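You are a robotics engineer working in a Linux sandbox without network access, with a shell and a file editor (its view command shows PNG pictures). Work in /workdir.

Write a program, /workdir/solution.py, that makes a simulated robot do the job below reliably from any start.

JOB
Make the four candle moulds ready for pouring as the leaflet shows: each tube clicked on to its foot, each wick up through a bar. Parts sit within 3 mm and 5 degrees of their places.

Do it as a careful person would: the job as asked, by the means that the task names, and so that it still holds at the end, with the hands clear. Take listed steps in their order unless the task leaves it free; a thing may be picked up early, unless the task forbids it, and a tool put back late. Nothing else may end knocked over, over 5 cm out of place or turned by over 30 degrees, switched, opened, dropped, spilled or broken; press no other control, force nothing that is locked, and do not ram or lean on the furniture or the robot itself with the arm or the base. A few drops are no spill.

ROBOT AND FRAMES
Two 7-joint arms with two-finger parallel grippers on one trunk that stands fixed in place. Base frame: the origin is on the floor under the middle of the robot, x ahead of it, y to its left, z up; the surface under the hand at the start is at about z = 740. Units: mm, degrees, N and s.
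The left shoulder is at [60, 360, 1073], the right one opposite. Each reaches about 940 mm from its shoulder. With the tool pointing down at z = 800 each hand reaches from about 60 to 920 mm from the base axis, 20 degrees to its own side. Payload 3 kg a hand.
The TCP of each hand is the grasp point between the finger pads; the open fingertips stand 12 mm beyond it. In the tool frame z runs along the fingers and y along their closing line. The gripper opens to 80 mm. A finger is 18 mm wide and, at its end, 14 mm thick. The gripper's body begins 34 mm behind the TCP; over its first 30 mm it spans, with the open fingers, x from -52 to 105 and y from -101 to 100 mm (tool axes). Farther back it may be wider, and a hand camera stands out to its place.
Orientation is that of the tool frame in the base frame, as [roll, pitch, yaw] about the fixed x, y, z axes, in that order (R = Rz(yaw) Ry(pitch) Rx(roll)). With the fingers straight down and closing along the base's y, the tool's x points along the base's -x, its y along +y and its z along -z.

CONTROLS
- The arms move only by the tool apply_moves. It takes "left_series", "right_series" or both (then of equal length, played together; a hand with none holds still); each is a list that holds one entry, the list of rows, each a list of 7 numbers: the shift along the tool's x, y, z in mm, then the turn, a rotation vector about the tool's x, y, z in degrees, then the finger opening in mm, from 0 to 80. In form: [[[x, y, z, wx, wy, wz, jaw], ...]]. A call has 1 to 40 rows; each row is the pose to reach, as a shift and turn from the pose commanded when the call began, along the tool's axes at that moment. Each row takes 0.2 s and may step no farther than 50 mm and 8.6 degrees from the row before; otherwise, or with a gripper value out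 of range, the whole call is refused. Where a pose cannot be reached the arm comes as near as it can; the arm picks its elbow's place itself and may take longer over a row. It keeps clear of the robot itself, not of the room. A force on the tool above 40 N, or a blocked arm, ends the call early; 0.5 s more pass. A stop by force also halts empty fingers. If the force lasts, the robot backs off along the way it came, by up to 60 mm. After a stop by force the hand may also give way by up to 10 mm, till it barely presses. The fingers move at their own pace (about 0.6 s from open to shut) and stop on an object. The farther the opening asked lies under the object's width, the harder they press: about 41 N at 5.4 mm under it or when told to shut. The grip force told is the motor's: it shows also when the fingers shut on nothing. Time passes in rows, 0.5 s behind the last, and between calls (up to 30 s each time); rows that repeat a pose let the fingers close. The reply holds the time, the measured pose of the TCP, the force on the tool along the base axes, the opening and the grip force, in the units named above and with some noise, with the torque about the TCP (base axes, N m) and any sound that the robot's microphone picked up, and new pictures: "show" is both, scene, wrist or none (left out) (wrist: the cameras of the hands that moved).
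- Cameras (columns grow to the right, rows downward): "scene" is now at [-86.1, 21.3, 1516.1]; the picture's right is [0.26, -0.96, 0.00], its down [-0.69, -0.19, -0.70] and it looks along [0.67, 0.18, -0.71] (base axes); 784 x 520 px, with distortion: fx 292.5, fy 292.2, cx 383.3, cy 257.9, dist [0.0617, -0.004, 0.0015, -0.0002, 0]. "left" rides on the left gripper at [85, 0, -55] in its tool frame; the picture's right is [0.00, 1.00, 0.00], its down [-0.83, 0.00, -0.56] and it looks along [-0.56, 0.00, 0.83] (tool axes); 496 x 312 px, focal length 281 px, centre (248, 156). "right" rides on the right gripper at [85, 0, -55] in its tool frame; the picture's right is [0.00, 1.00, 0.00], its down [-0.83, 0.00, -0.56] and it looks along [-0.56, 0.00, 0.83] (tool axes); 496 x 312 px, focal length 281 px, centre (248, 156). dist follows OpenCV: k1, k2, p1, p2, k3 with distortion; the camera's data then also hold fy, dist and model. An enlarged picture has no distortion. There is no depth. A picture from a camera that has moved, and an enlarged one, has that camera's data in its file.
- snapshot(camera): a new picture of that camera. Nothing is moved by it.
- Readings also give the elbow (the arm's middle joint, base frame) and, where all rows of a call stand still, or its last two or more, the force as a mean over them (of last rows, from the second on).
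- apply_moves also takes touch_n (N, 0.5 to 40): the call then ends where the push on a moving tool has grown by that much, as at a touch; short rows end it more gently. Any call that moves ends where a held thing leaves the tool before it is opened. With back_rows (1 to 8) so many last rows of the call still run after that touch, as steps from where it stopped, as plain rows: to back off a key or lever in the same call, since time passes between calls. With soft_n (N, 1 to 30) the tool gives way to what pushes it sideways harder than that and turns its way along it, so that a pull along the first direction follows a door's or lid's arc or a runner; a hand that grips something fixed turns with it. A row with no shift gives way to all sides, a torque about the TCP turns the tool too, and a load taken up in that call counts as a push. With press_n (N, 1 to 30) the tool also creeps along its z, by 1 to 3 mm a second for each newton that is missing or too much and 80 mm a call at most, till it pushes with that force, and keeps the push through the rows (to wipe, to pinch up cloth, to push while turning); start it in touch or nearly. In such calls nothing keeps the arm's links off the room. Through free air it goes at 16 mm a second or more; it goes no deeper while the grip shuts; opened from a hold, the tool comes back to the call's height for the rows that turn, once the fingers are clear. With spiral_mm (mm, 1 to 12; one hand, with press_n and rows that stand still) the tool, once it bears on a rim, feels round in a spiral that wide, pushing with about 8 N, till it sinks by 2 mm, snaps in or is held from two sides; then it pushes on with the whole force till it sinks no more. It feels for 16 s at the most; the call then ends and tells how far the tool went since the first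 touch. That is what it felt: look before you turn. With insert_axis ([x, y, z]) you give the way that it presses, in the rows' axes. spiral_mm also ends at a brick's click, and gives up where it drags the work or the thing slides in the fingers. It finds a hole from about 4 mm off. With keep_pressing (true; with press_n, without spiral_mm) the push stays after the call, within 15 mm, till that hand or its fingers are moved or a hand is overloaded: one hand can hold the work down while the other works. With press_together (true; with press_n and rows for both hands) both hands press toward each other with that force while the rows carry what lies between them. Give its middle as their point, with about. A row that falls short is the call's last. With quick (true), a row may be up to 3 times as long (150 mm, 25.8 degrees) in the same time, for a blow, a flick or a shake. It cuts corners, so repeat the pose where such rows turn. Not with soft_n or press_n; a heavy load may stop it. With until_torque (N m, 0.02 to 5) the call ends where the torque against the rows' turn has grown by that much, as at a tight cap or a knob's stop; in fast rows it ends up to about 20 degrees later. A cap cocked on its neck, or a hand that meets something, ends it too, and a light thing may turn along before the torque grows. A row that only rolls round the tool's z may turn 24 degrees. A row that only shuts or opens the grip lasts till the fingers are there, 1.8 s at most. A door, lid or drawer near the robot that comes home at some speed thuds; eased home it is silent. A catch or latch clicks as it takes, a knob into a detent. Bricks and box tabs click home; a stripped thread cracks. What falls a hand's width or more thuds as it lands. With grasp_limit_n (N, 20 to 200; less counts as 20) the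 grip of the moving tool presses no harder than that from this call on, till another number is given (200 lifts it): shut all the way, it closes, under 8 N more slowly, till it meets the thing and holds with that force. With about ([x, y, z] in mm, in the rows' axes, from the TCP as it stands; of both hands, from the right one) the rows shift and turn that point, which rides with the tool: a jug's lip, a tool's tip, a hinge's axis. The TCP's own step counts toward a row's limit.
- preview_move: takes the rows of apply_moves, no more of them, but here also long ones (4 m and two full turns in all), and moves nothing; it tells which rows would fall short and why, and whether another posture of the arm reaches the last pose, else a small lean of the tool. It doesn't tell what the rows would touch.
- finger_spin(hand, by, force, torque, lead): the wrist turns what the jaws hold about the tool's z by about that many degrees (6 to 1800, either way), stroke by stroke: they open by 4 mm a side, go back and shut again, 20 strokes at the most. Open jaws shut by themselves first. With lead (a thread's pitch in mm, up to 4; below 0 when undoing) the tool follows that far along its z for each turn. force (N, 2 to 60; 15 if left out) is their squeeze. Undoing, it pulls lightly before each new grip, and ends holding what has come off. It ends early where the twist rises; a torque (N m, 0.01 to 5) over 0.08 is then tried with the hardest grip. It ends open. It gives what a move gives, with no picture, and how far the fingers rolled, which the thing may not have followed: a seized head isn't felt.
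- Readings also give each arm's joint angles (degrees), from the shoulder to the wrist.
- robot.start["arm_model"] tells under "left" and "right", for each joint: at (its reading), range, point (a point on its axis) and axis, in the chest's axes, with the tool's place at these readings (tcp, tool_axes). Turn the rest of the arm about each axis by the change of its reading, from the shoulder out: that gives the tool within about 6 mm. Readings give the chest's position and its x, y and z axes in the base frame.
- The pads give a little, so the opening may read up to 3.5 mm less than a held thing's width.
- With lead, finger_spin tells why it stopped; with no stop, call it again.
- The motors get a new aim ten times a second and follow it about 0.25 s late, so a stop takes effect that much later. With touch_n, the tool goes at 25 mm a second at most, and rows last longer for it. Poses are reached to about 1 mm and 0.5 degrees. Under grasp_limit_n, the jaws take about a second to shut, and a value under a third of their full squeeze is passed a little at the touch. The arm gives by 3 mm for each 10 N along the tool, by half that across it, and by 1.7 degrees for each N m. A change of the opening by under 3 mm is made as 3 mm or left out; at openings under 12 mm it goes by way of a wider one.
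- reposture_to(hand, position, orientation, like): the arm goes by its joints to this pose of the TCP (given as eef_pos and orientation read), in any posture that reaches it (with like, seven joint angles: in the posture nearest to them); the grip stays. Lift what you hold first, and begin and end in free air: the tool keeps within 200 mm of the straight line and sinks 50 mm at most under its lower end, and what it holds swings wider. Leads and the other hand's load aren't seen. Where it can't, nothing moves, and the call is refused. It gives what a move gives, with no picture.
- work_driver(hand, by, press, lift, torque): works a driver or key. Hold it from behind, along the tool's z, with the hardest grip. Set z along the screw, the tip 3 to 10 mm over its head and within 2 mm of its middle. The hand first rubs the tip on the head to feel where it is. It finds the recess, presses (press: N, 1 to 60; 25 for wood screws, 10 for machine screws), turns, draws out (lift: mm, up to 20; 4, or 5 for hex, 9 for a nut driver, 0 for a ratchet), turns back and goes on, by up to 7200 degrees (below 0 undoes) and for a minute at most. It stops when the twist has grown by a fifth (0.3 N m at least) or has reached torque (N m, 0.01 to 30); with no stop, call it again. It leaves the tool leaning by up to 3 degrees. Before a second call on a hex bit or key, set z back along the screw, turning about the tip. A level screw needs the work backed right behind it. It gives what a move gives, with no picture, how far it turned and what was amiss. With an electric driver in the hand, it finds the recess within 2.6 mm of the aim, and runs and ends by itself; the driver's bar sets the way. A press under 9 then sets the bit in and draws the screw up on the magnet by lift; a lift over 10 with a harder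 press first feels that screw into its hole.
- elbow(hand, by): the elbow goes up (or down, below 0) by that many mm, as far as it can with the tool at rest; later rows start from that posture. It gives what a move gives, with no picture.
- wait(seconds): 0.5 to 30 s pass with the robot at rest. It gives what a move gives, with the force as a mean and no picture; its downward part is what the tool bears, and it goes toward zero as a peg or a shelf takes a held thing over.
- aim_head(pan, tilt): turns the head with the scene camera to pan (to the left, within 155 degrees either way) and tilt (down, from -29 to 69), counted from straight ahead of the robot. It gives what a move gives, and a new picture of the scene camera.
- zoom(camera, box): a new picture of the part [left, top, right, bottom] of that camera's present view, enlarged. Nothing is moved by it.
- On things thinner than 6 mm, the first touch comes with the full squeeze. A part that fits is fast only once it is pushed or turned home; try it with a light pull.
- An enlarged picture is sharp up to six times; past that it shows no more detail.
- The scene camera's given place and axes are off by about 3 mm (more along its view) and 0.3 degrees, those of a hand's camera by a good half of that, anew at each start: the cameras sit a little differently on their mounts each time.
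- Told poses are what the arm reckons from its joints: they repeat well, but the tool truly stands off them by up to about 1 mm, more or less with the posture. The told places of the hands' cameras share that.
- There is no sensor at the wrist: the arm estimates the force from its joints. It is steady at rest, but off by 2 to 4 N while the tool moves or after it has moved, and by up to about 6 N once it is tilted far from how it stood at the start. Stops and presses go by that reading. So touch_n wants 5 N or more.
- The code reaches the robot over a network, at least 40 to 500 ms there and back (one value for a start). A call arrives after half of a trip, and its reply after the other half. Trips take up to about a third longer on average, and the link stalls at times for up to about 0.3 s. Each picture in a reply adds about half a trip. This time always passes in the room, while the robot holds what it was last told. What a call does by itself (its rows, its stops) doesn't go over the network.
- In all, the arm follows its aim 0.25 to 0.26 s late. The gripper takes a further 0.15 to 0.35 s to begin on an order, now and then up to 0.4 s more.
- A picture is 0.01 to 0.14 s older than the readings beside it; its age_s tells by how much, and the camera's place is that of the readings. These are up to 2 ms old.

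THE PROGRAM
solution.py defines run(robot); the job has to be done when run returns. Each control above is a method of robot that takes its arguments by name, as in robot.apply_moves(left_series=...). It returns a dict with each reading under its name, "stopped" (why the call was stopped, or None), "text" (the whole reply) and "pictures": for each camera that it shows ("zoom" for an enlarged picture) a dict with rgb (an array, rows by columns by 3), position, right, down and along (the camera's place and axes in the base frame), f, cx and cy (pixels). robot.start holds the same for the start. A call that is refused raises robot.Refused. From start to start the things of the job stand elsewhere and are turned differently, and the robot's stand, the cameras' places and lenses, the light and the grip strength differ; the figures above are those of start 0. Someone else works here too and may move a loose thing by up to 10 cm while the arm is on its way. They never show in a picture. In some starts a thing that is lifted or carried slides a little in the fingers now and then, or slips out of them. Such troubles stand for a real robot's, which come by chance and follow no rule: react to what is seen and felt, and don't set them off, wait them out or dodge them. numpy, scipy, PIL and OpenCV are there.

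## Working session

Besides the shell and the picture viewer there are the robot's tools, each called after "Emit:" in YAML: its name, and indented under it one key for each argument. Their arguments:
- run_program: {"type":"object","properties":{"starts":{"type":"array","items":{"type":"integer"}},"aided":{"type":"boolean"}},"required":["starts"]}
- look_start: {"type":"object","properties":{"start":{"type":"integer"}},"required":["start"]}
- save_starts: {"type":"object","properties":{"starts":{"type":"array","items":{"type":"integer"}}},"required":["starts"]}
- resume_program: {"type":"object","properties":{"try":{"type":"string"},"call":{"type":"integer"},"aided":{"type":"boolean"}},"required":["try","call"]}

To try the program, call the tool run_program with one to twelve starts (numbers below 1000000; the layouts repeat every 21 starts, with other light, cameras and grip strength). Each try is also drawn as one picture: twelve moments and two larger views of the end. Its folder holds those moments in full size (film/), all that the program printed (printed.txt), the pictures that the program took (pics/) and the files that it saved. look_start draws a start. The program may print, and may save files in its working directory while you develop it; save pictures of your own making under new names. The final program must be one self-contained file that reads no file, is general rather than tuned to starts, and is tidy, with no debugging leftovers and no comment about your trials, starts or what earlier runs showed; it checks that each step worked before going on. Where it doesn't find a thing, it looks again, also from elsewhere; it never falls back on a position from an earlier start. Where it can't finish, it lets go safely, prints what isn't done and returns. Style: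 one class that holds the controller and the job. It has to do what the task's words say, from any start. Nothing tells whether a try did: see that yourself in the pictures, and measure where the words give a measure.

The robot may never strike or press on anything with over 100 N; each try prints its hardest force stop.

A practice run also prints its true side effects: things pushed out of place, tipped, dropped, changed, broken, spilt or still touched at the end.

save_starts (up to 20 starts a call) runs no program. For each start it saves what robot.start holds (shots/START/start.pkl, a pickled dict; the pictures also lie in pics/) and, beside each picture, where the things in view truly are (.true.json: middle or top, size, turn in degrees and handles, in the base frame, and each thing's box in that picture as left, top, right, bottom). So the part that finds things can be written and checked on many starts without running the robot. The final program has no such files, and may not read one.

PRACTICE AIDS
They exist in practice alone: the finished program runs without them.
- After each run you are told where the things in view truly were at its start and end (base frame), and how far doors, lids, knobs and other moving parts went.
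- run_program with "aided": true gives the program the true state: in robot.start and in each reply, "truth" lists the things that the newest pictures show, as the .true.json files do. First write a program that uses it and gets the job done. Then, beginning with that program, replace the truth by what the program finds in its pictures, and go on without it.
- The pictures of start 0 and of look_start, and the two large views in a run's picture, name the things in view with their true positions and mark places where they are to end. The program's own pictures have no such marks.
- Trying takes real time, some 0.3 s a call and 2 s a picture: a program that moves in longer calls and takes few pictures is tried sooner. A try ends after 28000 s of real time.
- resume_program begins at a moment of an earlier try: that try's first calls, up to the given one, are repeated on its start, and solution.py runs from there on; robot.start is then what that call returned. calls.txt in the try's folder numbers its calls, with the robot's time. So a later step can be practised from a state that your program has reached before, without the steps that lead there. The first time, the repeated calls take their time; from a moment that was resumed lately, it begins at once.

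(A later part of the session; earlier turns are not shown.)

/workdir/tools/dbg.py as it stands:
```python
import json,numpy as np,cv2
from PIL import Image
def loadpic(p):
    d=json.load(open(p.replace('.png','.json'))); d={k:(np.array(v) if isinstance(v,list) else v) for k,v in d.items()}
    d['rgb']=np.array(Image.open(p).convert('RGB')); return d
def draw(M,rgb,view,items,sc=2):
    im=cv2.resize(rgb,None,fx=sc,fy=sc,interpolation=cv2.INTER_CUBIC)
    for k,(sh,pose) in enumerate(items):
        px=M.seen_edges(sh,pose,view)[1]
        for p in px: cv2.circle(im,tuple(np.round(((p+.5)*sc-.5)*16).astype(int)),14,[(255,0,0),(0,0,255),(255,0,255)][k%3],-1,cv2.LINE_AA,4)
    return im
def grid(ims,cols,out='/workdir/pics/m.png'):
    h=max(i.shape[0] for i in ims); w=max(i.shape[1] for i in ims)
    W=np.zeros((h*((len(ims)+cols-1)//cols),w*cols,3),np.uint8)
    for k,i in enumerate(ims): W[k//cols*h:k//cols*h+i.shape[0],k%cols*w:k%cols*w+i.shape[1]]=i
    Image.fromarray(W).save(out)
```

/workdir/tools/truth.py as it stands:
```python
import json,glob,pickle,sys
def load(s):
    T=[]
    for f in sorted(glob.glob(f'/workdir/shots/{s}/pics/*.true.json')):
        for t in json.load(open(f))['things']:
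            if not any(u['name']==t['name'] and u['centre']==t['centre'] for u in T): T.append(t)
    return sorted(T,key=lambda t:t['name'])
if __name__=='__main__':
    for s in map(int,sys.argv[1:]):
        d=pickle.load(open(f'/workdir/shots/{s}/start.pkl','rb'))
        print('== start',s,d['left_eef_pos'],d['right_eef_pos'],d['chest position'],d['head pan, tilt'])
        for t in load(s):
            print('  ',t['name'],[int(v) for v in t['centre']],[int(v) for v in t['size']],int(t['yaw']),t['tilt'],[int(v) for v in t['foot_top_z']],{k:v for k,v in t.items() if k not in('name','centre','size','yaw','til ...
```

```bash
cd /workdir && ls && cat src/a_head.py src/b_parts.py
```

```text
pics
runs
shots
solution.py
src
start0
tools
"""Assembles the candle mould set: feet into the base, wicks into the feet, tubes, then bars.

Things are found by matching the edges of their shapes with the pictures. Each grip is
chosen for reach and clearance both where the part lies and where it has to go.
Poses are 4 x 4 matrices; lengths are in mm, angles in degrees, forces in N.
"""
from itertools import product
from types import SimpleNamespace as Record

import cv2
import numpy as np
from scipy.spatial.transform import Rotation

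X, Y, Z = np.eye(3)
ROUND = 40  # number of sides that stand for a circle


# ---------------------------------------------------------------------------- poses

def shift(*offset):
    pose = np.eye(4)
    pose[:3, 3] = np.ravel(offset)
    return pose


def turn(vector):
    pose = np.eye(4)
    pose[:3, :3] = cv2.Rodrigues(np.radians(np.asarray(vector, float)))[0]
    return pose


def turned(pose, vector):
    """The pose turned about its own origin; the rotation vector is in the outer axes."""
    return shift(pose[:3, 3]) @ turn(vector) @ shift(-pose[:3, 3]) @ pose


def rotation_vector(pose):
    return Rotation.from_matrix(pose[..., :3, :3]).as_rotvec(degrees=True)


def carry(pose, points):
    return np.asarray(points) @ pose[:3, :3].T + pose[:3, 3]


def length(vectors):
    return np.linalg.norm(vectors, axis=-1)


def unit(vectors):
    return vectors / np.maximum(length(vectors), 1e-9)[..., None]


def angle(a, b):
    return np.degrees(np.arccos(np.clip(np.sum(unit(a) * unit(b), -1), -1, 1)))


def swing(a, b):
    """The shortest rotation vector that takes direction a to direction b."""
    return unit(np.cross(a, b)) * angle(a, b)


inv = np.linalg.inv


# ---------------------------------------------------------------------------- shapes

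def ring(sides, radius, z, stretch=0.0, x=0.0):
    """Corners of a regular outline whose flats lie `radius` from its middle."""
    angles = np.pi / 2 + (np.arange(sides) + 0.5) * 2 * np.pi / sides
    reach = radius if sides == ROUND else radius / np.cos(np.pi / sides)
    along = reach * np.cos(angles)
    return np.column_stack([x + along + stretch * np.sign(along), reach * np.sin(angles),
                            np.full(sides, z)])


def edge_samples(a, b, face_a, face_b, spacing, smooth=False):
    """Rows of point, direction, the normals of the two faces, and 1 for a mere outline."""
    count = max(1, round(length(b - a) / spacing))
    return [[*(a + (b - a) * (i + 0.5) / count), *unit(b - a), *face_a, *face_b, smooth]
            for i in range(count)]


def make_shape(bodies, marks=(), spacing=2.5, **facts):
    """A shape of convex bodies (stacks of rings), with marks (ring, normal) on their ends."""
    edges, hulls, cloud = [], [], []
    for rings in map(np.array, bodies):
        levels, sides = rings.shape[:2]
        ahead = np.roll(rings, -1, 1)
        walls = unit(np.cross(ahead[:-1] - rings[:-1], rings[1:] - rings[:-1]))
        faces = np.concatenate([[[-Z] * sides], walls, [[Z] * sides]])
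        for j, i in product(range(levels), range(sides)):
            if i % max(1, int(0.6 * spacing / length(ahead[j, i] - rings[j, i]))) == 0:
                edges += edge_samples(rings[j, i], ahead[j, i], faces[j, i], faces[j + 1, i],
                                      spacing)
            if j + 1 < levels:
                edges += edge_samples(rings[j, i], rings[j + 1, i], walls[j, i - 1],
                                      walls[j, i], spacing, sides == ROUND)
        planes = np.dstack([walls, np.sum(walls * rings[:-1], -1)]).reshape(-1, 4)
        hulls.append(np.vstack([planes, [*-Z, -rings[0, 0, 2]], [*Z, rings[-1, 0, 2]]]))
        cloud.append(surface_points(rings, hulls[-1]))
    for corners, normal in marks:
        for a, b in zip(corners, np.roll(corners, -1, 0)):
            edges += edge_samples(a, b, normal, normal, spacing)
    corners = np.vstack([np.reshape(rings, (-1, 3)) for rings in bodies])
    cloud = np.vstack([corners, np.array(edges)[:, :3], *cloud])
    cloud = cloud[np.unique(np.round(cloud / (4 + spacing / 2)), axis=0, return_index=True)[1]]
    return Record(edges=np.array(edges), hulls=hulls, cloud=cloud, corners=corners,
                  radius=length(corners).max(), **facts)


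def surface_points(rings, hull):
    """Points of a grid through a convex body that lie just under its surface."""
    low, high = rings.min((0, 1)), rings.max((0, 1))
    grid = np.meshgrid(*(np.linspace(a, b, int((b - a) / 6) + 2) for a, b in zip(low, high)))
    points = np.stack(grid, -1).reshape(-1, 3)
    depth = (hull[:, 3] - points @ hull[:, :3].T).min(1)
    return points[(depth > -0.01) & (depth < 3)]


def prism(sides, radius, low, high, stretch=0.0):
    return [ring(sides, radius, low, stretch), ring(sides, radius, high, stretch)]


def block(long, wide, high):
    return prism(4, wide / 2, -high / 2, high / 2, (long - wide) / 2)


# ---------------------------------------------------------------------------- the set

# name: sides, half width of the foot, place of the socket along the base, height of the tube
MOULDS = {"wide": (ROUND, 28, 123, 62), "hexagon": (6, 25, 39, 72),
          "square": (4, 22, -43, 82), "slim": (ROUND, 19, -123, 96)}
SOCKET_Y = 5.0       # the row of sockets lies off the base's middle line
SOCKET_FLOOR = 4.0   # over the base's middle
SHOULDER = 17.5      # where the tube rests, over the foot's bottom
RECESS_FLOOR = 22.0  # where the wick's tab rests, over the foot's bottom
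LEANS = range(-170, 181, 10)
FLIP = turn(X * 180)


def spins(sides):
    """The turns about z that leave an outline as it is."""
    return [turn(Z * a) for a in np.arange(0, 360, 15 if sides == ROUND else 360 / sides)]


def rest(shape, tilt, period):
    """A way to lie on the level z = 0, and the turn after which that looks the same."""
    pose = turn(tilt)
    return shift(0, 0, -carry(pose, shape.corners)[:, 2].min()) @ pose, period


def grip(point, lean, width, cost=0.0, across=0):
    """The tool in a part's frame: pads on the point, leaning about their closing line."""
    tool = turn(Z * across) @ shift(point) @ turn(Y * lean) @ FLIP @ shift(0, 0, -3)
    return Record(tool=tool, width=width, cost=cost)


def pad_reach(lean):
    """How far a leaning pad reaches below its middle."""
    return 3 + 6 * (abs(np.sin(np.radians(lean))) + abs(np.cos(np.radians(lean))))


def foot_shape(sides, radius):
    shoulder = SHOULDER - 13.5
    spigot = prism(sides, radius - 3.2, shoulder, 11.6) + [ring(sides, radius - 4.8, 13.5)]
    shape = make_shape([prism(sides, radius, -13.5, shoulder), spigot],
                       [(ring(ROUND, 12.1, 13.5), Z)], kind="foot", sides=sides)
    shape.twins = spins(sides)
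    shape.rests = [rest(shape, X * 0, 360 / sides)]
    shape.odd_rests = [rest(shape, X * 180, 360 / sides), rest(shape, X * 90, 360),
                       rest(shape, X * 25, 360)]
    shape.grips = [grip(Z * (pad_reach(a) - 3.8), a, 2 * radius) for a in LEANS if abs(a) <= 50]
    shape.grips += [grip(Z * -5, a, 2 * radius, 1.5) for a in LEANS if a % 20 == 0]
    return shape


def tube_shape(sides, radius, height):
    top = height / 2
    mouths = [(ring(sides, radius - 2, s * top), s * Z) for s in (1, -1)]
    shape = make_shape([prism(sides, radius, -top, top)], mouths, kind="tube", sides=sides)
    shape.twins = spins(sides) + [FLIP @ spin for spin in spins(sides)]
    shape.rests = [rest(shape, X * 0, 360 / sides)]
    shape.odd_rests = [rest(shape, X * 90, 180)]
    shape.grips = [grip(Z * (top - depth), a, 2 * radius, cost)
                   for depth, cost in ((18, 0), (9, 0.4)) for a in LEANS if abs(a) <= 70]
    return shape


def wick_shape():
    collar = [ring(ROUND, 3, -53), ring(ROUND, 2.3, -47)]
    rod = prism(ROUND, 1.6, -47, 53) + [ring(ROUND, 0.8, 55)]
    shape = make_shape([prism(ROUND, 10, -55, -53), collar, rod], kind="wick", sides=ROUND)
    shape.edges = shape.edges[shape.edges[:, 2] > -53.5]
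    shape.twins = spins(ROUND)
    shape.rests = [(shift(0, 0, 57), 9)]
    shape.odd_rests = [rest(shape, X * 94.5, 360)]
    shape.grips = [grip(Z * 32, a, 3.2) for a in LEANS if abs(a) <= 50]
    shape.grips += [grip(Z * -12, a, 3.2, 1.5) for a in LEANS if 40 <= abs(a) <= 70]
    return shape


def bar_shape():
    holes = [(ring(12, 2.4, s * 5), s * Z) for s in (1, -1)]
    shape = make_shape([block(74, 18, 10)], holes, spacing=2, kind="bar", sides=2)
    shape.twins = spins(2) + [FLIP @ spin for spin in spins(2)]
    shape.rests = [rest(shape, X * 0, 180)]
    shape.odd_rests = [rest(shape, X * 32, 360), rest(shape, X * 90, 180)]
    shape.grips = [grip((x, 0, pad_reach(a) - 3.2), a, 18, abs(x) / 40)
                   for x in (0, -14, 14, -27, 27) for a in LEANS if abs(a) <= 50]
    shape.grips += [grip(Z * (pad_reach(a) - 3.2), a, 74, 3, 90) for a in LEANS if abs(a) <= 60]
    return shape


BASE = make_shape([block(330, 100, 24)],
                  [(ring(sides, radius + 0.55, 10.7, x=x) + Y * SOCKET_Y, Z)
                   for sides, radius, x, _ in MOULDS.values()], spacing=4, kind="base")
BASE.rests = [rest(BASE, X * 0, 360)]
BOARD = make_shape([block(290, 250, 8)], spacing=6, kind="board")
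BOARD.rests = [rest(BOARD, X * 0, 180)]
LEAFLET = make_shape([block(300, 422, 3)], spacing=10, kind="leaflet")
LEAFLET.rests = [rest(LEAFLET, Y * -59, 80)]
```

```bash
cd /workdir && cat src/c_vision.py && cat tools/surv.py && cat solution.py && ls tools
```

```text
# ---------------------------------------------------------------------------- pictures

SHOULDERS = {"left": np.array([60.0, 360, 1073]), "right": np.array([60.0, -360, 1073])}
TABLE_FRONT = 280
BORDER = 70  # cells by which a shape may be slid across a picture


def make_view(picture, correction=np.eye(4), covers=()):
    """A picture with its camera; covers are the (shape, pose) pairs that may hide things."""
    camera = shift(picture["position"])
    axes = np.column_stack([picture["right"], picture["down"], picture["along"]])
    camera[:3, :3] = Rotation.from_matrix(axes).as_matrix()
    logs = cv2.GaussianBlur(np.log(picture["rgb"].astype(np.float32) + 30), (0, 0), 0.8)
    tones = cv2.transform(logs, np.array([[0.33, 0.34, 0.33], [1.2, -1.2, 0], [0, 0.7, -0.7]]))
    grain = length(tones[::4, 2::4][:, :tones.shape[1] // 4]
                   - tones[::4, ::4][:, :tones.shape[1] // 4]) / 2
    return Record(camera=camera @ correction, f=picture["f"], tones=tones, covers=list(covers),
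                  centre=np.array([picture["cx"], picture["cy"]]), maps={},
                  size=np.array(tones.shape[1::-1]), taken=np.zeros(tones.shape[:2], np.uint8),
                  faint=max(0.012, 1.6 * np.median(grain[grain > 0])))


def stitch(tiles):
    """One picture out of enlargements taken from the same place."""
    f = np.mean([t["f"] for t in tiles])
    spans = [(np.array([(0, 0), t["rgb"].shape[1::-1]]) - (t["cx"], t["cy"])) / t["f"] * f
             for t in tiles]
    low = np.min(spans, (0, 1))
    size = tuple((np.max(spans, (0, 1)) - low).astype(int))
    rgb, total = np.zeros((*size[::-1], 3), np.uint8), np.zeros(size[::-1], np.float32)
    for tile, span in zip(tiles, spans):
        warp = np.column_stack([np.eye(2) * f / tile["f"], span[0] - low])
        inward = [np.minimum(np.arange(n) - a, b - np.arange(n))
                  for n, a, b in zip(size, *(span - low))]
        across, down = (np.exp(np.clip(d, -30, 20) / 4 + 5).astype(np.float32) for d in inward)
        weight = np.outer(down, across)
        laid = cv2.warpAffine(tile["rgb"], warp, size, borderMode=cv2.BORDER_REPLICATE)
        rgb = cv2.blendLinear(rgb, laid, total, weight)
        total += weight
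    return dict(tiles[0], rgb=rgb, f=f, cx=-low[0], cy=-low[1])


def project(view, points):
    local = (points - view.camera[:3, 3]) @ view.camera[:3, :3]
    return view.centre + view.f * local[..., :2] / np.maximum(local[..., 2:], 1.0)


def on_level(view, pixel, z):
    """Where the line of sight through a pixel meets the height z."""
    ray = view.camera[:3, :3] @ [*(pixel - view.centre) / view.f, 1]
    return view.camera[:3, 3] + ray * (z - view.camera[2, 3]) / ray[2]


def pixels_per_mm(view, point):
    return view.f / max((point - view.camera[:3, 3]) @ view.camera[:3, 2], 60.0)


def tones_at(view, pixels):
    pixels = pixels.astype(np.float32)
    return cv2.remap(view.tones, pixels[..., 0], pixels[..., 1], cv2.INTER_LINEAR,
                     borderMode=cv2.BORDER_REPLICATE)


def hidden(points, eye, covers):
    """Which of the points lie behind one of the covers, seen from the eye."""
    result = np.zeros(len(points), bool)
    sights = unit(points - eye)
    for shape, pose in covers:
        middle = pose[:3, 3] - eye
        near = np.flatnonzero(middle @ middle - (sights @ middle) ** 2 < shape.radius ** 2)
        if not len(near):
            continue
        starts = (points[near] - pose[:3, 3]) @ pose[:3, :3]
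        rays = -middle @ pose[:3, :3] - starts
        for hull in shape.hulls:
            rate = rays @ hull[:, :3].T + 1e-9
            meet = (hull[:, 3] - 0.3 - starts @ hull[:, :3].T) / rate
            result[near] |= (np.where(rate < 0, meet, 0).max(1, initial=0)
                             < np.where(rate > 0, meet, 1).min(1, initial=1))
    return result


def seen_edges(shape, pose, view, covers=None):
    """The shape's edge points that show: places, pixels, picture normals and their share."""
    eye = view.camera[:3, 3]
    edges = shape.edges
    to_eye = (eye - pose[:3, 3]) @ pose[:3, :3] - edges[:, :3]
    first, second = (np.einsum("ij,ij->i", to_eye, edges[:, i:i + 3]) > 0 for i in (6, 9))
    edges = edges[np.where(edges[:, 12] > 0, first != second, first | second)]
    points = carry(pose, edges[:, :3])
    pixels = project(view, points)
    along = project(view, carry(pose, edges[:, :3] + edges[:, 3:6])) - pixels
    keep = length(along) > 0.25 * pixels_per_mm(view, pose[:3, 3])
    if len(shape.hulls) > 1:
        keep &= ~hidden(points, eye, [(shape, pose)])
    facing = max(keep.sum(), 1)
    keep &= np.all((pixels > 3) & (pixels < view.size - 4), 1)
    keep[keep] = ~hidden(points[keep], eye, view.covers if covers is None else covers)
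    return points[keep], pixels[keep], unit(along[keep]) @ [[0, 1], [-1, 0]], keep.sum() / facing


def edge_peaks(view, pixels, normals, reach):
    """Offsets and strengths (0 to 1) of the picture's edges across each edge point."""
    steps = np.arange(-reach - 2, reach + 3)
    line = pixels[:, None] + steps[:, None] * normals[:, None]
    side = 1.5 * (normals @ [[0, 1], [-1, 0]])[:, None]
    before, middle, after = (tones_at(view, line + k * side) for k in (-1, 0, 1))
    profile = (before + middle + after) / 3
    slope = length(profile[:, 2:] - profile[:, :-2]) / 2
    left, peak, right = slope[:, :-2], slope[:, 1:-1], slope[:, 2:]
    clean = np.maximum(peak - length(after - before)[:, 2:-2] / 2, 0) ** 2
    strength = clean / (clean + view.faint ** 2) * ((peak >= left) & (peak > right))
    fine = (right - left) / np.maximum(2 * (2 * peak - left - right), 1e-6)
    return steps[2:-2] + np.clip(fine, -0.5, 0.5), strength


def directions(normals):
    """Sorts picture normals into twelve directions."""
    return np.round(np.arctan2(normals[:, 1], normals[:, 0]) * 12 / np.pi).astype(int) % 12


def balance(normals):
    """Weights that sum to one and keep edges of one direction from outvoting the rest."""
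    index = directions(normals)
    count = np.bincount(index, minlength=12) / len(index)
    weights = (count[index] + 0.6 * (count[index - 1] + count[index - 11]) + 0.03) ** -0.6
    return weights / weights.sum()


def account_for(shape, pose, view):
    """Notes that the thing hides what is behind it, and that its edges are no other's."""
    for pixel in seen_edges(shape, pose, view)[1]:
        radius = int(np.clip(shape.radius / 35, 2, 8) * pixels_per_mm(view, pose[:3, 3]) + 0.5)
        cv2.circle(view.taken, tuple(pixel.round().astype(int).tolist()), radius, 1, -1)
    if shape is not BOARD:
        view.covers.append((shape, pose))


def support(shape, pose, views, enough=0.6):
    """How well the views bear the shape's edges out (0 to 1), if enough of them show."""
    scores, shares = [0.0], [1e-6]
    for view in views:
        points, pixels, normals, share = seen_edges(shape, pose, view)
        if len(points) > 10:
            slack = max(0.9, 0.25 * pixels_per_mm(view, points.mean(0)))
            offset, strength = edge_peaks(view, pixels, normals, int(2 * slack) + 1)
            borne = (strength * np.exp(-0.5 * (offset / slack) ** 2)).max(1)
            taken = view.taken[pixels[:, 1].astype(int), pixels[:, 0].astype(int)] > 0
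            scores.append(np.where(taken, np.minimum(borne, 0.4), borne) @ balance(normals))
            shares.append(share)
    return np.average(scores, weights=shares) * min(1, sum(shares) / enough) ** 0.5


def fit(shape, pose, views, doubt, expected=None, slacks=(1.5, 0.8, 0.4, 0.2), enough=0.6):
    """Draws the pose on to the edges of the views; returns its support and the pose.

    doubt: how far the pose may lie from the expected one, in mm and degrees about x, y, z.
    """
    expected = pose if expected is None else expected
    stiffness = np.diag(1 / np.square(np.asarray(doubt, float)))
    for slack in slacks:
        sets = []
        for view in views:
            points, pixels, normals, _ = seen_edges(shape, pose, view)
            if len(points) < 6:
                continue
            arms = np.radians(points - pose[:3, 3])
            motions = [X, Y, Z, np.cross(X, arms), np.cross(Y, arms), np.cross(Z, arms)]
            rates = np.column_stack([np.sum((project(view, points + m) - pixels) * normals, 1)
                                     for m in motions])
            sigma = max(0.7, slack * pixels_per_mm(view, points.mean(0)))
            sets.append((rates, sigma, *edge_peaks(view, pixels, normals, int(3 * sigma) + 2)))
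        drift = np.r_[pose[:3, 3] - expected[:3, 3], rotation_vector(pose @ inv(expected))]
        step = np.zeros(6)
        for _ in range(6):
            matrix, pull = stiffness.copy(), -stiffness @ drift
            for rates, sigma, offset, strength in sets:
                weight = strength * np.exp(-0.5 * ((offset - (rates @ step)[:, None]) / sigma) ** 2)
                weight /= (weight.sum(1, keepdims=True) + 0.3) * 2 * sigma ** 2
                matrix += rates.T @ (rates * weight.sum(1, keepdims=True))
                pull += rates.T @ (weight * offset).sum(1)
            step = np.linalg.solve(matrix, pull)
        pose = shift(step[:3]) @ turned(pose, step[3:])
    return support(shape, pose, views, enough), pose


def edge_maps(view, cell):
    """How strongly an edge of each of twelve directions shows in cells of that many pixels."""
    if cell not in view.maps:
        dx, dy = (cv2.Sobel(view.tones, cv2.CV_32F, *order, scale=1 / 8)
                  for order in ((1, 0), (0, 1)))
        xx, xy, yy = (np.einsum("ijk,ijk->ij", a, b) for a, b in ((dx, dx), (dx, dy), (dy, dy)))
        power = np.hypot(xx - yy, 2 * xy)
        strength = power / (power + np.float32(1.5 * view.faint) ** 2)
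        heading = np.arctan2(2 * xy, xx - yy)
        layers = []
        for k in range(12):
            layer = strength * np.clip(3.5 * np.cos(heading - k * np.pi / 6) - 2.4, 0, 1)
            layer = cv2.dilate(layer, np.ones((cell | 1, cell | 1), np.uint8))
            layers.append(cv2.GaussianBlur(layer, (0, 0), 0.4 * cell)[::cell, ::cell].copy())
        layers = np.array(layers) - 0.5 * np.mean(layers, 0)
        view.maps[cell] = np.pad(layers, ((0, 0), (BORDER, BORDER + 1), (BORDER, BORDER + 1)))
    return view.maps[cell]


def best_first(pairs):
    return sorted(pairs, key=lambda pair: -pair[0])


def slide(shape, poses, view, reach, grain=1.5, peaks=1, covers=None):
    """Slides each pose across the view by up to `reach` mm; (score, pose) pairs, best first."""
    scale = pixels_per_mm(view, np.mean([pose[:3, 3] for pose in poses], 0))
    cell = min((2, 3, 4, 6, 9, 14), key=lambda size: abs(size - grain * scale))
    span = min(int(reach * scale / cell) + 1, BORDER)
    maps = edge_maps(view, cell)[:, BORDER - span:, BORDER - span:]
    windows = np.lib.stride_tricks.sliding_window_view(maps, (2 * span + 1,) * 2, (1, 2))
    found = []
    for pose in poses:
        _, pixels, normals, share = seen_edges(shape, pose, view, covers)
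        if len(pixels) < 12:
            continue
        pixels, normals = (a[::len(a) // 130 + 1] for a in (pixels, normals))
        column, row = np.round(pixels / cell).astype(int).T
        weights = np.float32(balance(normals) * min(1, share / 0.6) ** 0.5)
        scores = np.tensordot(weights, windows[directions(normals), row, column], 1)
        for _ in range(peaks):
            down, right = np.unravel_index(scores.argmax(), scores.shape)
            step = view.camera[:3, :2] @ (right - span, down - span) * cell
            found.append((scores.max(), shift(step / pixels_per_mm(view, pose[:3, 3])) @ pose))
            cv2.circle(scores, (int(right), int(down)), 8, -1.0, -1)
    return best_first(found)


def looks_right(shape, pose, view):
    """Whether the colours inside the outline suit this kind of thing."""
    points = carry(pose, 0.75 * shape.cloud[::len(shape.cloud) // 80 + 1])
    pixels = project(view, points[~hidden(points, view.camera[:3, 3], view.covers)])
    pixels = pixels[np.all((pixels > 0) & (pixels < view.size), 1)]
    if len(pixels) < 0.2 * len(points):
        return False
    light, red, _ = tones_at(view, pixels[None])[0].T
    teal = np.mean(red < -0.25)
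    if shape.kind != "bar":
        return teal > 0.6 if shape.kind == "foot" else teal < 0.5 or shape.kind == "wick"
    around = project(view, carry(pose, ring(ROUND, 22, 0, stretch=24)))
    light_around, red_around, _ = tones_at(view, around[None])[0].T
    return (np.quantile(light, 0.7) < np.quantile(light_around, 0.7)
            and np.median(red) > np.quantile(red_around, 0.35) + 0.04)


def overlap(shape, pose, other_shape, other_pose):
    """Whether two things would lie well inside each other."""
    if length(pose[:3, 3] - other_pose[:3, 3]) > shape.radius + other_shape.radius:
        return False
    for a, b, relative in ((shape, other_shape, inv(other_pose) @ pose),
                           (other_shape, shape, inv(pose) @ other_pose)):
        points = carry(relative, 0.8 * a.cloud[::len(a.cloud) // 200 + 1])
        inside = np.any([(points @ h[:, :3].T < h[:, 3] + 2).all(1) for h in b.hulls], 0)
        if inside.mean() > 0.2:
            return True
    return False


def stands_out(shape, spot, view, reach):
    """Whether anything shows near the spot that could be such a thing."""
    pixel, half = project(view, spot), (reach + 10) * pixels_per_mm(view, spot)
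    (left, top), (right, bottom) = np.clip([pixel - half, pixel + half], 0, None).astype(int)
    patch = view.tones[top:bottom:2, left:right:2]
    if shape.kind == "foot":
        return np.sum(patch[..., 1] < -0.25) > 60
    sharp = np.abs(patch[1:, 1:, 0] - patch[:-1, :-1, 0]) > 0.12
    return np.sum(sharp & (view.taken[top:bottom:2, left:right:2][1:, 1:] == 0)) > 15


def sweep(shape, rests, view, spots, floor, keep):
    """Seeks a shape that rests near any of the spots; (support, pose) pairs, best first.

    floor tells the height of the surface at a place.
    """
    large = shape.radius > 100
    reach, grain = (110, 5) if large else (55, 2)
    spots = [spot for spot in spots if large or stands_out(shape, spot, view, reach)]
    found = []
    for (resting, period), spot in product(rests, spots):
        arm = length(carry(resting, shape.corners)[:, :2]).max()
        count = int(np.ceil(np.radians(period) * arm / grain / 2.2))
        level = floor(spot)
        place = shift(*on_level(view, project(view, spot), level + resting[2, 3])[:2], level)
        poses = [place @ turn(Z * period * (k / count - 0.5)) @ resting for k in range(count)]
        for score, pose in slide(shape, poses, view, reach, grain, 3, [])[:3]:
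            for _ in range(2):
                height = floor(pose[:3, 3]) + resting[2, 3]
                pose[:3, 3] = on_level(view, project(view, pose[:3, 3]), height)
            found.append((score, pose))
    chosen = []
    for _, pose in best_first(found):
        if len(chosen) < keep and in_workspace(pose[:3, 3], shape.radius) and not any(
                length(pose[:3, 3] - other[:3, 3]) < 6 and angle(pose[:3, 2], other[:3, 2]) < 20
                and (angle(pose[:3, 0], other[:3, 0]) < 20 or not large) for other in chosen
        ) and looks_right(shape, pose, view):
            chosen.append(pose)
    doubt, slacks = ((20, 20, 1, 0.3, 0.3, 5), (8, 4, 2, 1, 0.5)) if large else (
        (8, 8, 1.5, 5, 5, 6), (2.5, 1.5, 0.8, 0.5))
    return best_first(fit(shape, pose, [view], doubt, slacks=slacks) for pose in chosen)


def in_workspace(point, margin):
    return point[0] > TABLE_FRONT and min(
        length(point[:2] - shoulder[:2]) for shoulder in SHOULDERS.values()) < 920 + margin


def spots_in(view, level, step):
    """Places at that height whose surroundings together fill the view."""
    spots, row = [], 0.0
    while row < view.size[1]:
        pitch = step * pixels_per_mm(view, on_level(view, (view.size[0] / 2, row), level))
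        pitch = np.clip(pitch, 20, view.size[1] / 2)
        spots += [on_level(view, (column, row + pitch / 2), level)
                  for column in np.arange(pitch / 2, view.size[0], pitch)]
        row += pitch
    return [spot for spot in spots if in_workspace(spot, step)]

import sys; sys.path.insert(0,'/workdir/tools')
import lib0 as M, pickle,time
from lib0 import *
from dbg import *
from truth import load
SH=[('base',BASE,1,'mould base'),('leaf',LEAFLET,1,''),('board',BOARD,2,'')]+[(n[:2]+'T',tube_shape(s,r-1,h),1,n+' mould tube') for n,(s,r,x,h) in MOULDS.items()]+[(n[:2]+'F',foot_shape(s,r),1,n+' mould foot') for n,(s,r,x,h) in MOULDS.items()]+[('wick',wick_shape(),4,'tabbed wick'),('bar',bar_shape(),4,'wick bar')]
ims=[]
for s in map(int,sys.argv[1:]):
    m=stitch(pickle.load(open(f'/workdir/runs/006_start{s}/survey.pkl','rb'))['tiles']); v=make_view(m); T=load(s)
    items=[]; out=[]
    for nm,sh,cnt,tn in SH:
        t0=time.time(); big=sh.radius>100
        lv=740
        floor=lambda p:740+8*any((abs(carry(inv(q),p)[:2])<(145,125)).all() for b,q in items if b is BOARD and not big)
        sp=spots_in(v,lv+sh.rests[0][0][2,3],200 if big else 100)
        c=sweep(sh,sh.rests,v,sp,floor,6+4*cnt)
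        if not big: c=best_first(c+[(a-.15,b) for a,b in sweep(sh,sh.odd_rests,v,sp,floor,6)])
        acc=[];o=''
        for sc,po in c:
            if any(overlap(sh,po,*i) for i in items if i[0] is not BOARD or sh is BOARD if not(sh is BOARD and i[0] is not BOARD)): continue
            if len(acc)==cnt: o+=' |%.2f'%sc; break
            if nm=='base':
                t=[t for t in T if t['name']==tn][0]; v.camera[:3,3]+=t['centre']-po[:3,3]; po[:3,3]=t['centre']
                o+=' yaw%.0f'%((np.degrees(np.arctan2(po[1,0],po[0,0]))-t['yaw']+180)%360-180)
            acc.append(po); items.append((sh,po))
            e=[length(po[:3,3]-t['centre']) for t in T if t['name']==tn]
            o+=' %.2f'%sc+('(%.0f)'%min(e) if e else '')
        for p in acc: account_for(sh,p,v)
        out.append(nm+o+(' %.1fs'%(time.time()-t0) if len(sys.argv)<4 else ''))
    print(s,'; '.join(out))
    u,w=project(v,np.array([700,130,740])).astype(int); v.covers=[]
    ims.append(draw(M,m['rgb'],v,items,1)[w-230:w+280,u-750:u+750])
grid(ims[:3],1)
import numpy as np, pickle
from scipy.spatial.transform import Rotation as Rot
DOWN=np.diag([-1.,1,-1])
def Rz(a): return Rot.from_euler('z',a,degrees=True).as_matrix()
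def Ry(a): return Rot.from_euler('y',a,degrees=True).as_matrix()
def Rx(a): return Rot.from_euler('x',a,degrees=True).as_matrix()
class C:
    def __init__(s,robot):
        s.r=robot; s.last=robot.start; s.jaw={'left':80,'right':80}; s.n=0
    def pose(s,h):
        return np.array(s.last[h+'_eef_pos'],float),Rot.from_euler('xyz',s.last[h+'_orientation'],degrees=True).as_matrix()
    def move(s,h,p=None,R=None,jaw=None,step=45,hold=0,**kw):
        p0,R0=s.pose(h)
        p=p0 if p is None else np.array(p,float); R=R0 if R is None else R
        if jaw is not None: s.jaw[h]=jaw
        d=R0.T@(p-p0); w=Rot.from_matrix(R0.T@R).as_rotvec(degrees=True)
        n=int(max(1,np.ceil(np.linalg.norm(d)/step),np.ceil(np.linalg.norm(w)/8)))
        rows=[[*map(float,d*k/n),*map(float,w*k/n),s.jaw[h]] for k in range(1,n+1)]
        rows+=[rows[-1]]*hold
        s.last=s.r.apply_moves(**{h+'_series':[rows]},**kw)
        q,_=s.pose(h)
        print('move',h,p.round(1),'->',q,s.last[h+'_orientation'],'F',s.last[h+'_force'],'gap',s.last[h+'_finger_gap'],s.last['stopped'],'t',s.last['t'])
        return s.last
    def save(s,name,pic):
        pickle.dump(pic,open(name+'.pkl','wb'))
    def zoom_at(s,cam,P,half,name):
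        pic=s.r.snapshot(camera=cam)['pictures'][cam] if not hasattr(s,'pic') or s.pic[0]!=(cam,s.last['t']) else s.pic[1]
        s.pic=((cam,s.last['t']),pic)
        d=np.array(P)-pic['position']; z=d@pic['along']
        u=pic['cx']+pic['f']*(d@pic['right'])/z; v=pic['cy']+pic['f']*(d@pic['down'])/z
        H,W=pic['rgb'].shape[:2]
        hv=half*pic['f']/z; hu=hv*W/H
        box=[max(0,int(u-hu)),max(0,int(v-hv)),min(W,int(u+hu)),min(H,int(v+hv))]
        r=s.r.zoom(camera=cam,box=box)
        z=r['pictures']['zoom']
        print('zoom',name,box,z['rgb'].shape,{k:v for k,v in z.items() if k!='rgb'},list(r.keys()) if s.n==0 else '', r['text'] if s.n==0 else '')
        s.n+=1
        return z
    def look(s,h,P,dist,yaw=0,pitch=0,**kw):
        R=Rz(yaw)@Ry(pitch)@DOWN
        al=R@np.array([-0.5616,0,0.8274])
        p=np.array(P)-al*dist-R@np.array([85,0,-55.])
        return s.move(h,p,R,**kw)
def run(robot):
    import sys
    sys.stdout=open('log.txt','w')
    c=C(robot)
    c.move('left',[250,780,1050],Rz(60)@DOWN)
    c.move('right',[380,-600,1050],Rz(-40)@DOWN)
    r=robot.aim_head(pan=8,tilt=45)
    pic=r['pictures']['scene']
    P=np.array([[x,y,z] for x in (310,1050) for y in (-560,900) for z in (740,860)])
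    d=P-pic['position']; z=d@pic['along']
    u=pic['cx']+pic['f']*(d@pic['right'])/z; v=pic['cy']+pic['f']*(d@pic['down'])/z
    u0,u1,v0,v1=max(u.min(),0),min(u.max(),784),v.min()-30,v.max()
    w=(u1-u0+20)/3; h=w*520/784
    out={'scene':pic,'tiles':[]}
    for j in np.linspace(v0,v1-h,int(np.ceil((v1-v0-10)/(h-10)))):
        for i in np.linspace(u0,u1-w,3):
            out['tiles'].append(robot.zoom(camera='scene',box=[int(i),int(j),int(i+w),int(j+h)])['pictures']['zoom'])
    for hnd in ('left','right'):
        out[hnd]=[]
        for jaw,box in ((80,[30,220,176,312]),(80,[320,220,466,312]),(0,[175,220,321,312])):
            r=c.move(hnd,jaw=jaw,hold=2)
            out[hnd].append((jaw,{k:v for k,v in r.items() if k.startswith(hnd)},robot.zoom(camera=hnd,box=box)['pictures']['zoom']))
    pickle.dump(out,open('survey.pkl','wb'))
    sys.stdout.flush()
base_explore.py
dbg.py
dims.py
dims2.py
dims3.py
dims4.py
dims5.py
edit.py
lib0.py
mont.py
mos.py
surv.py
truth.py
```

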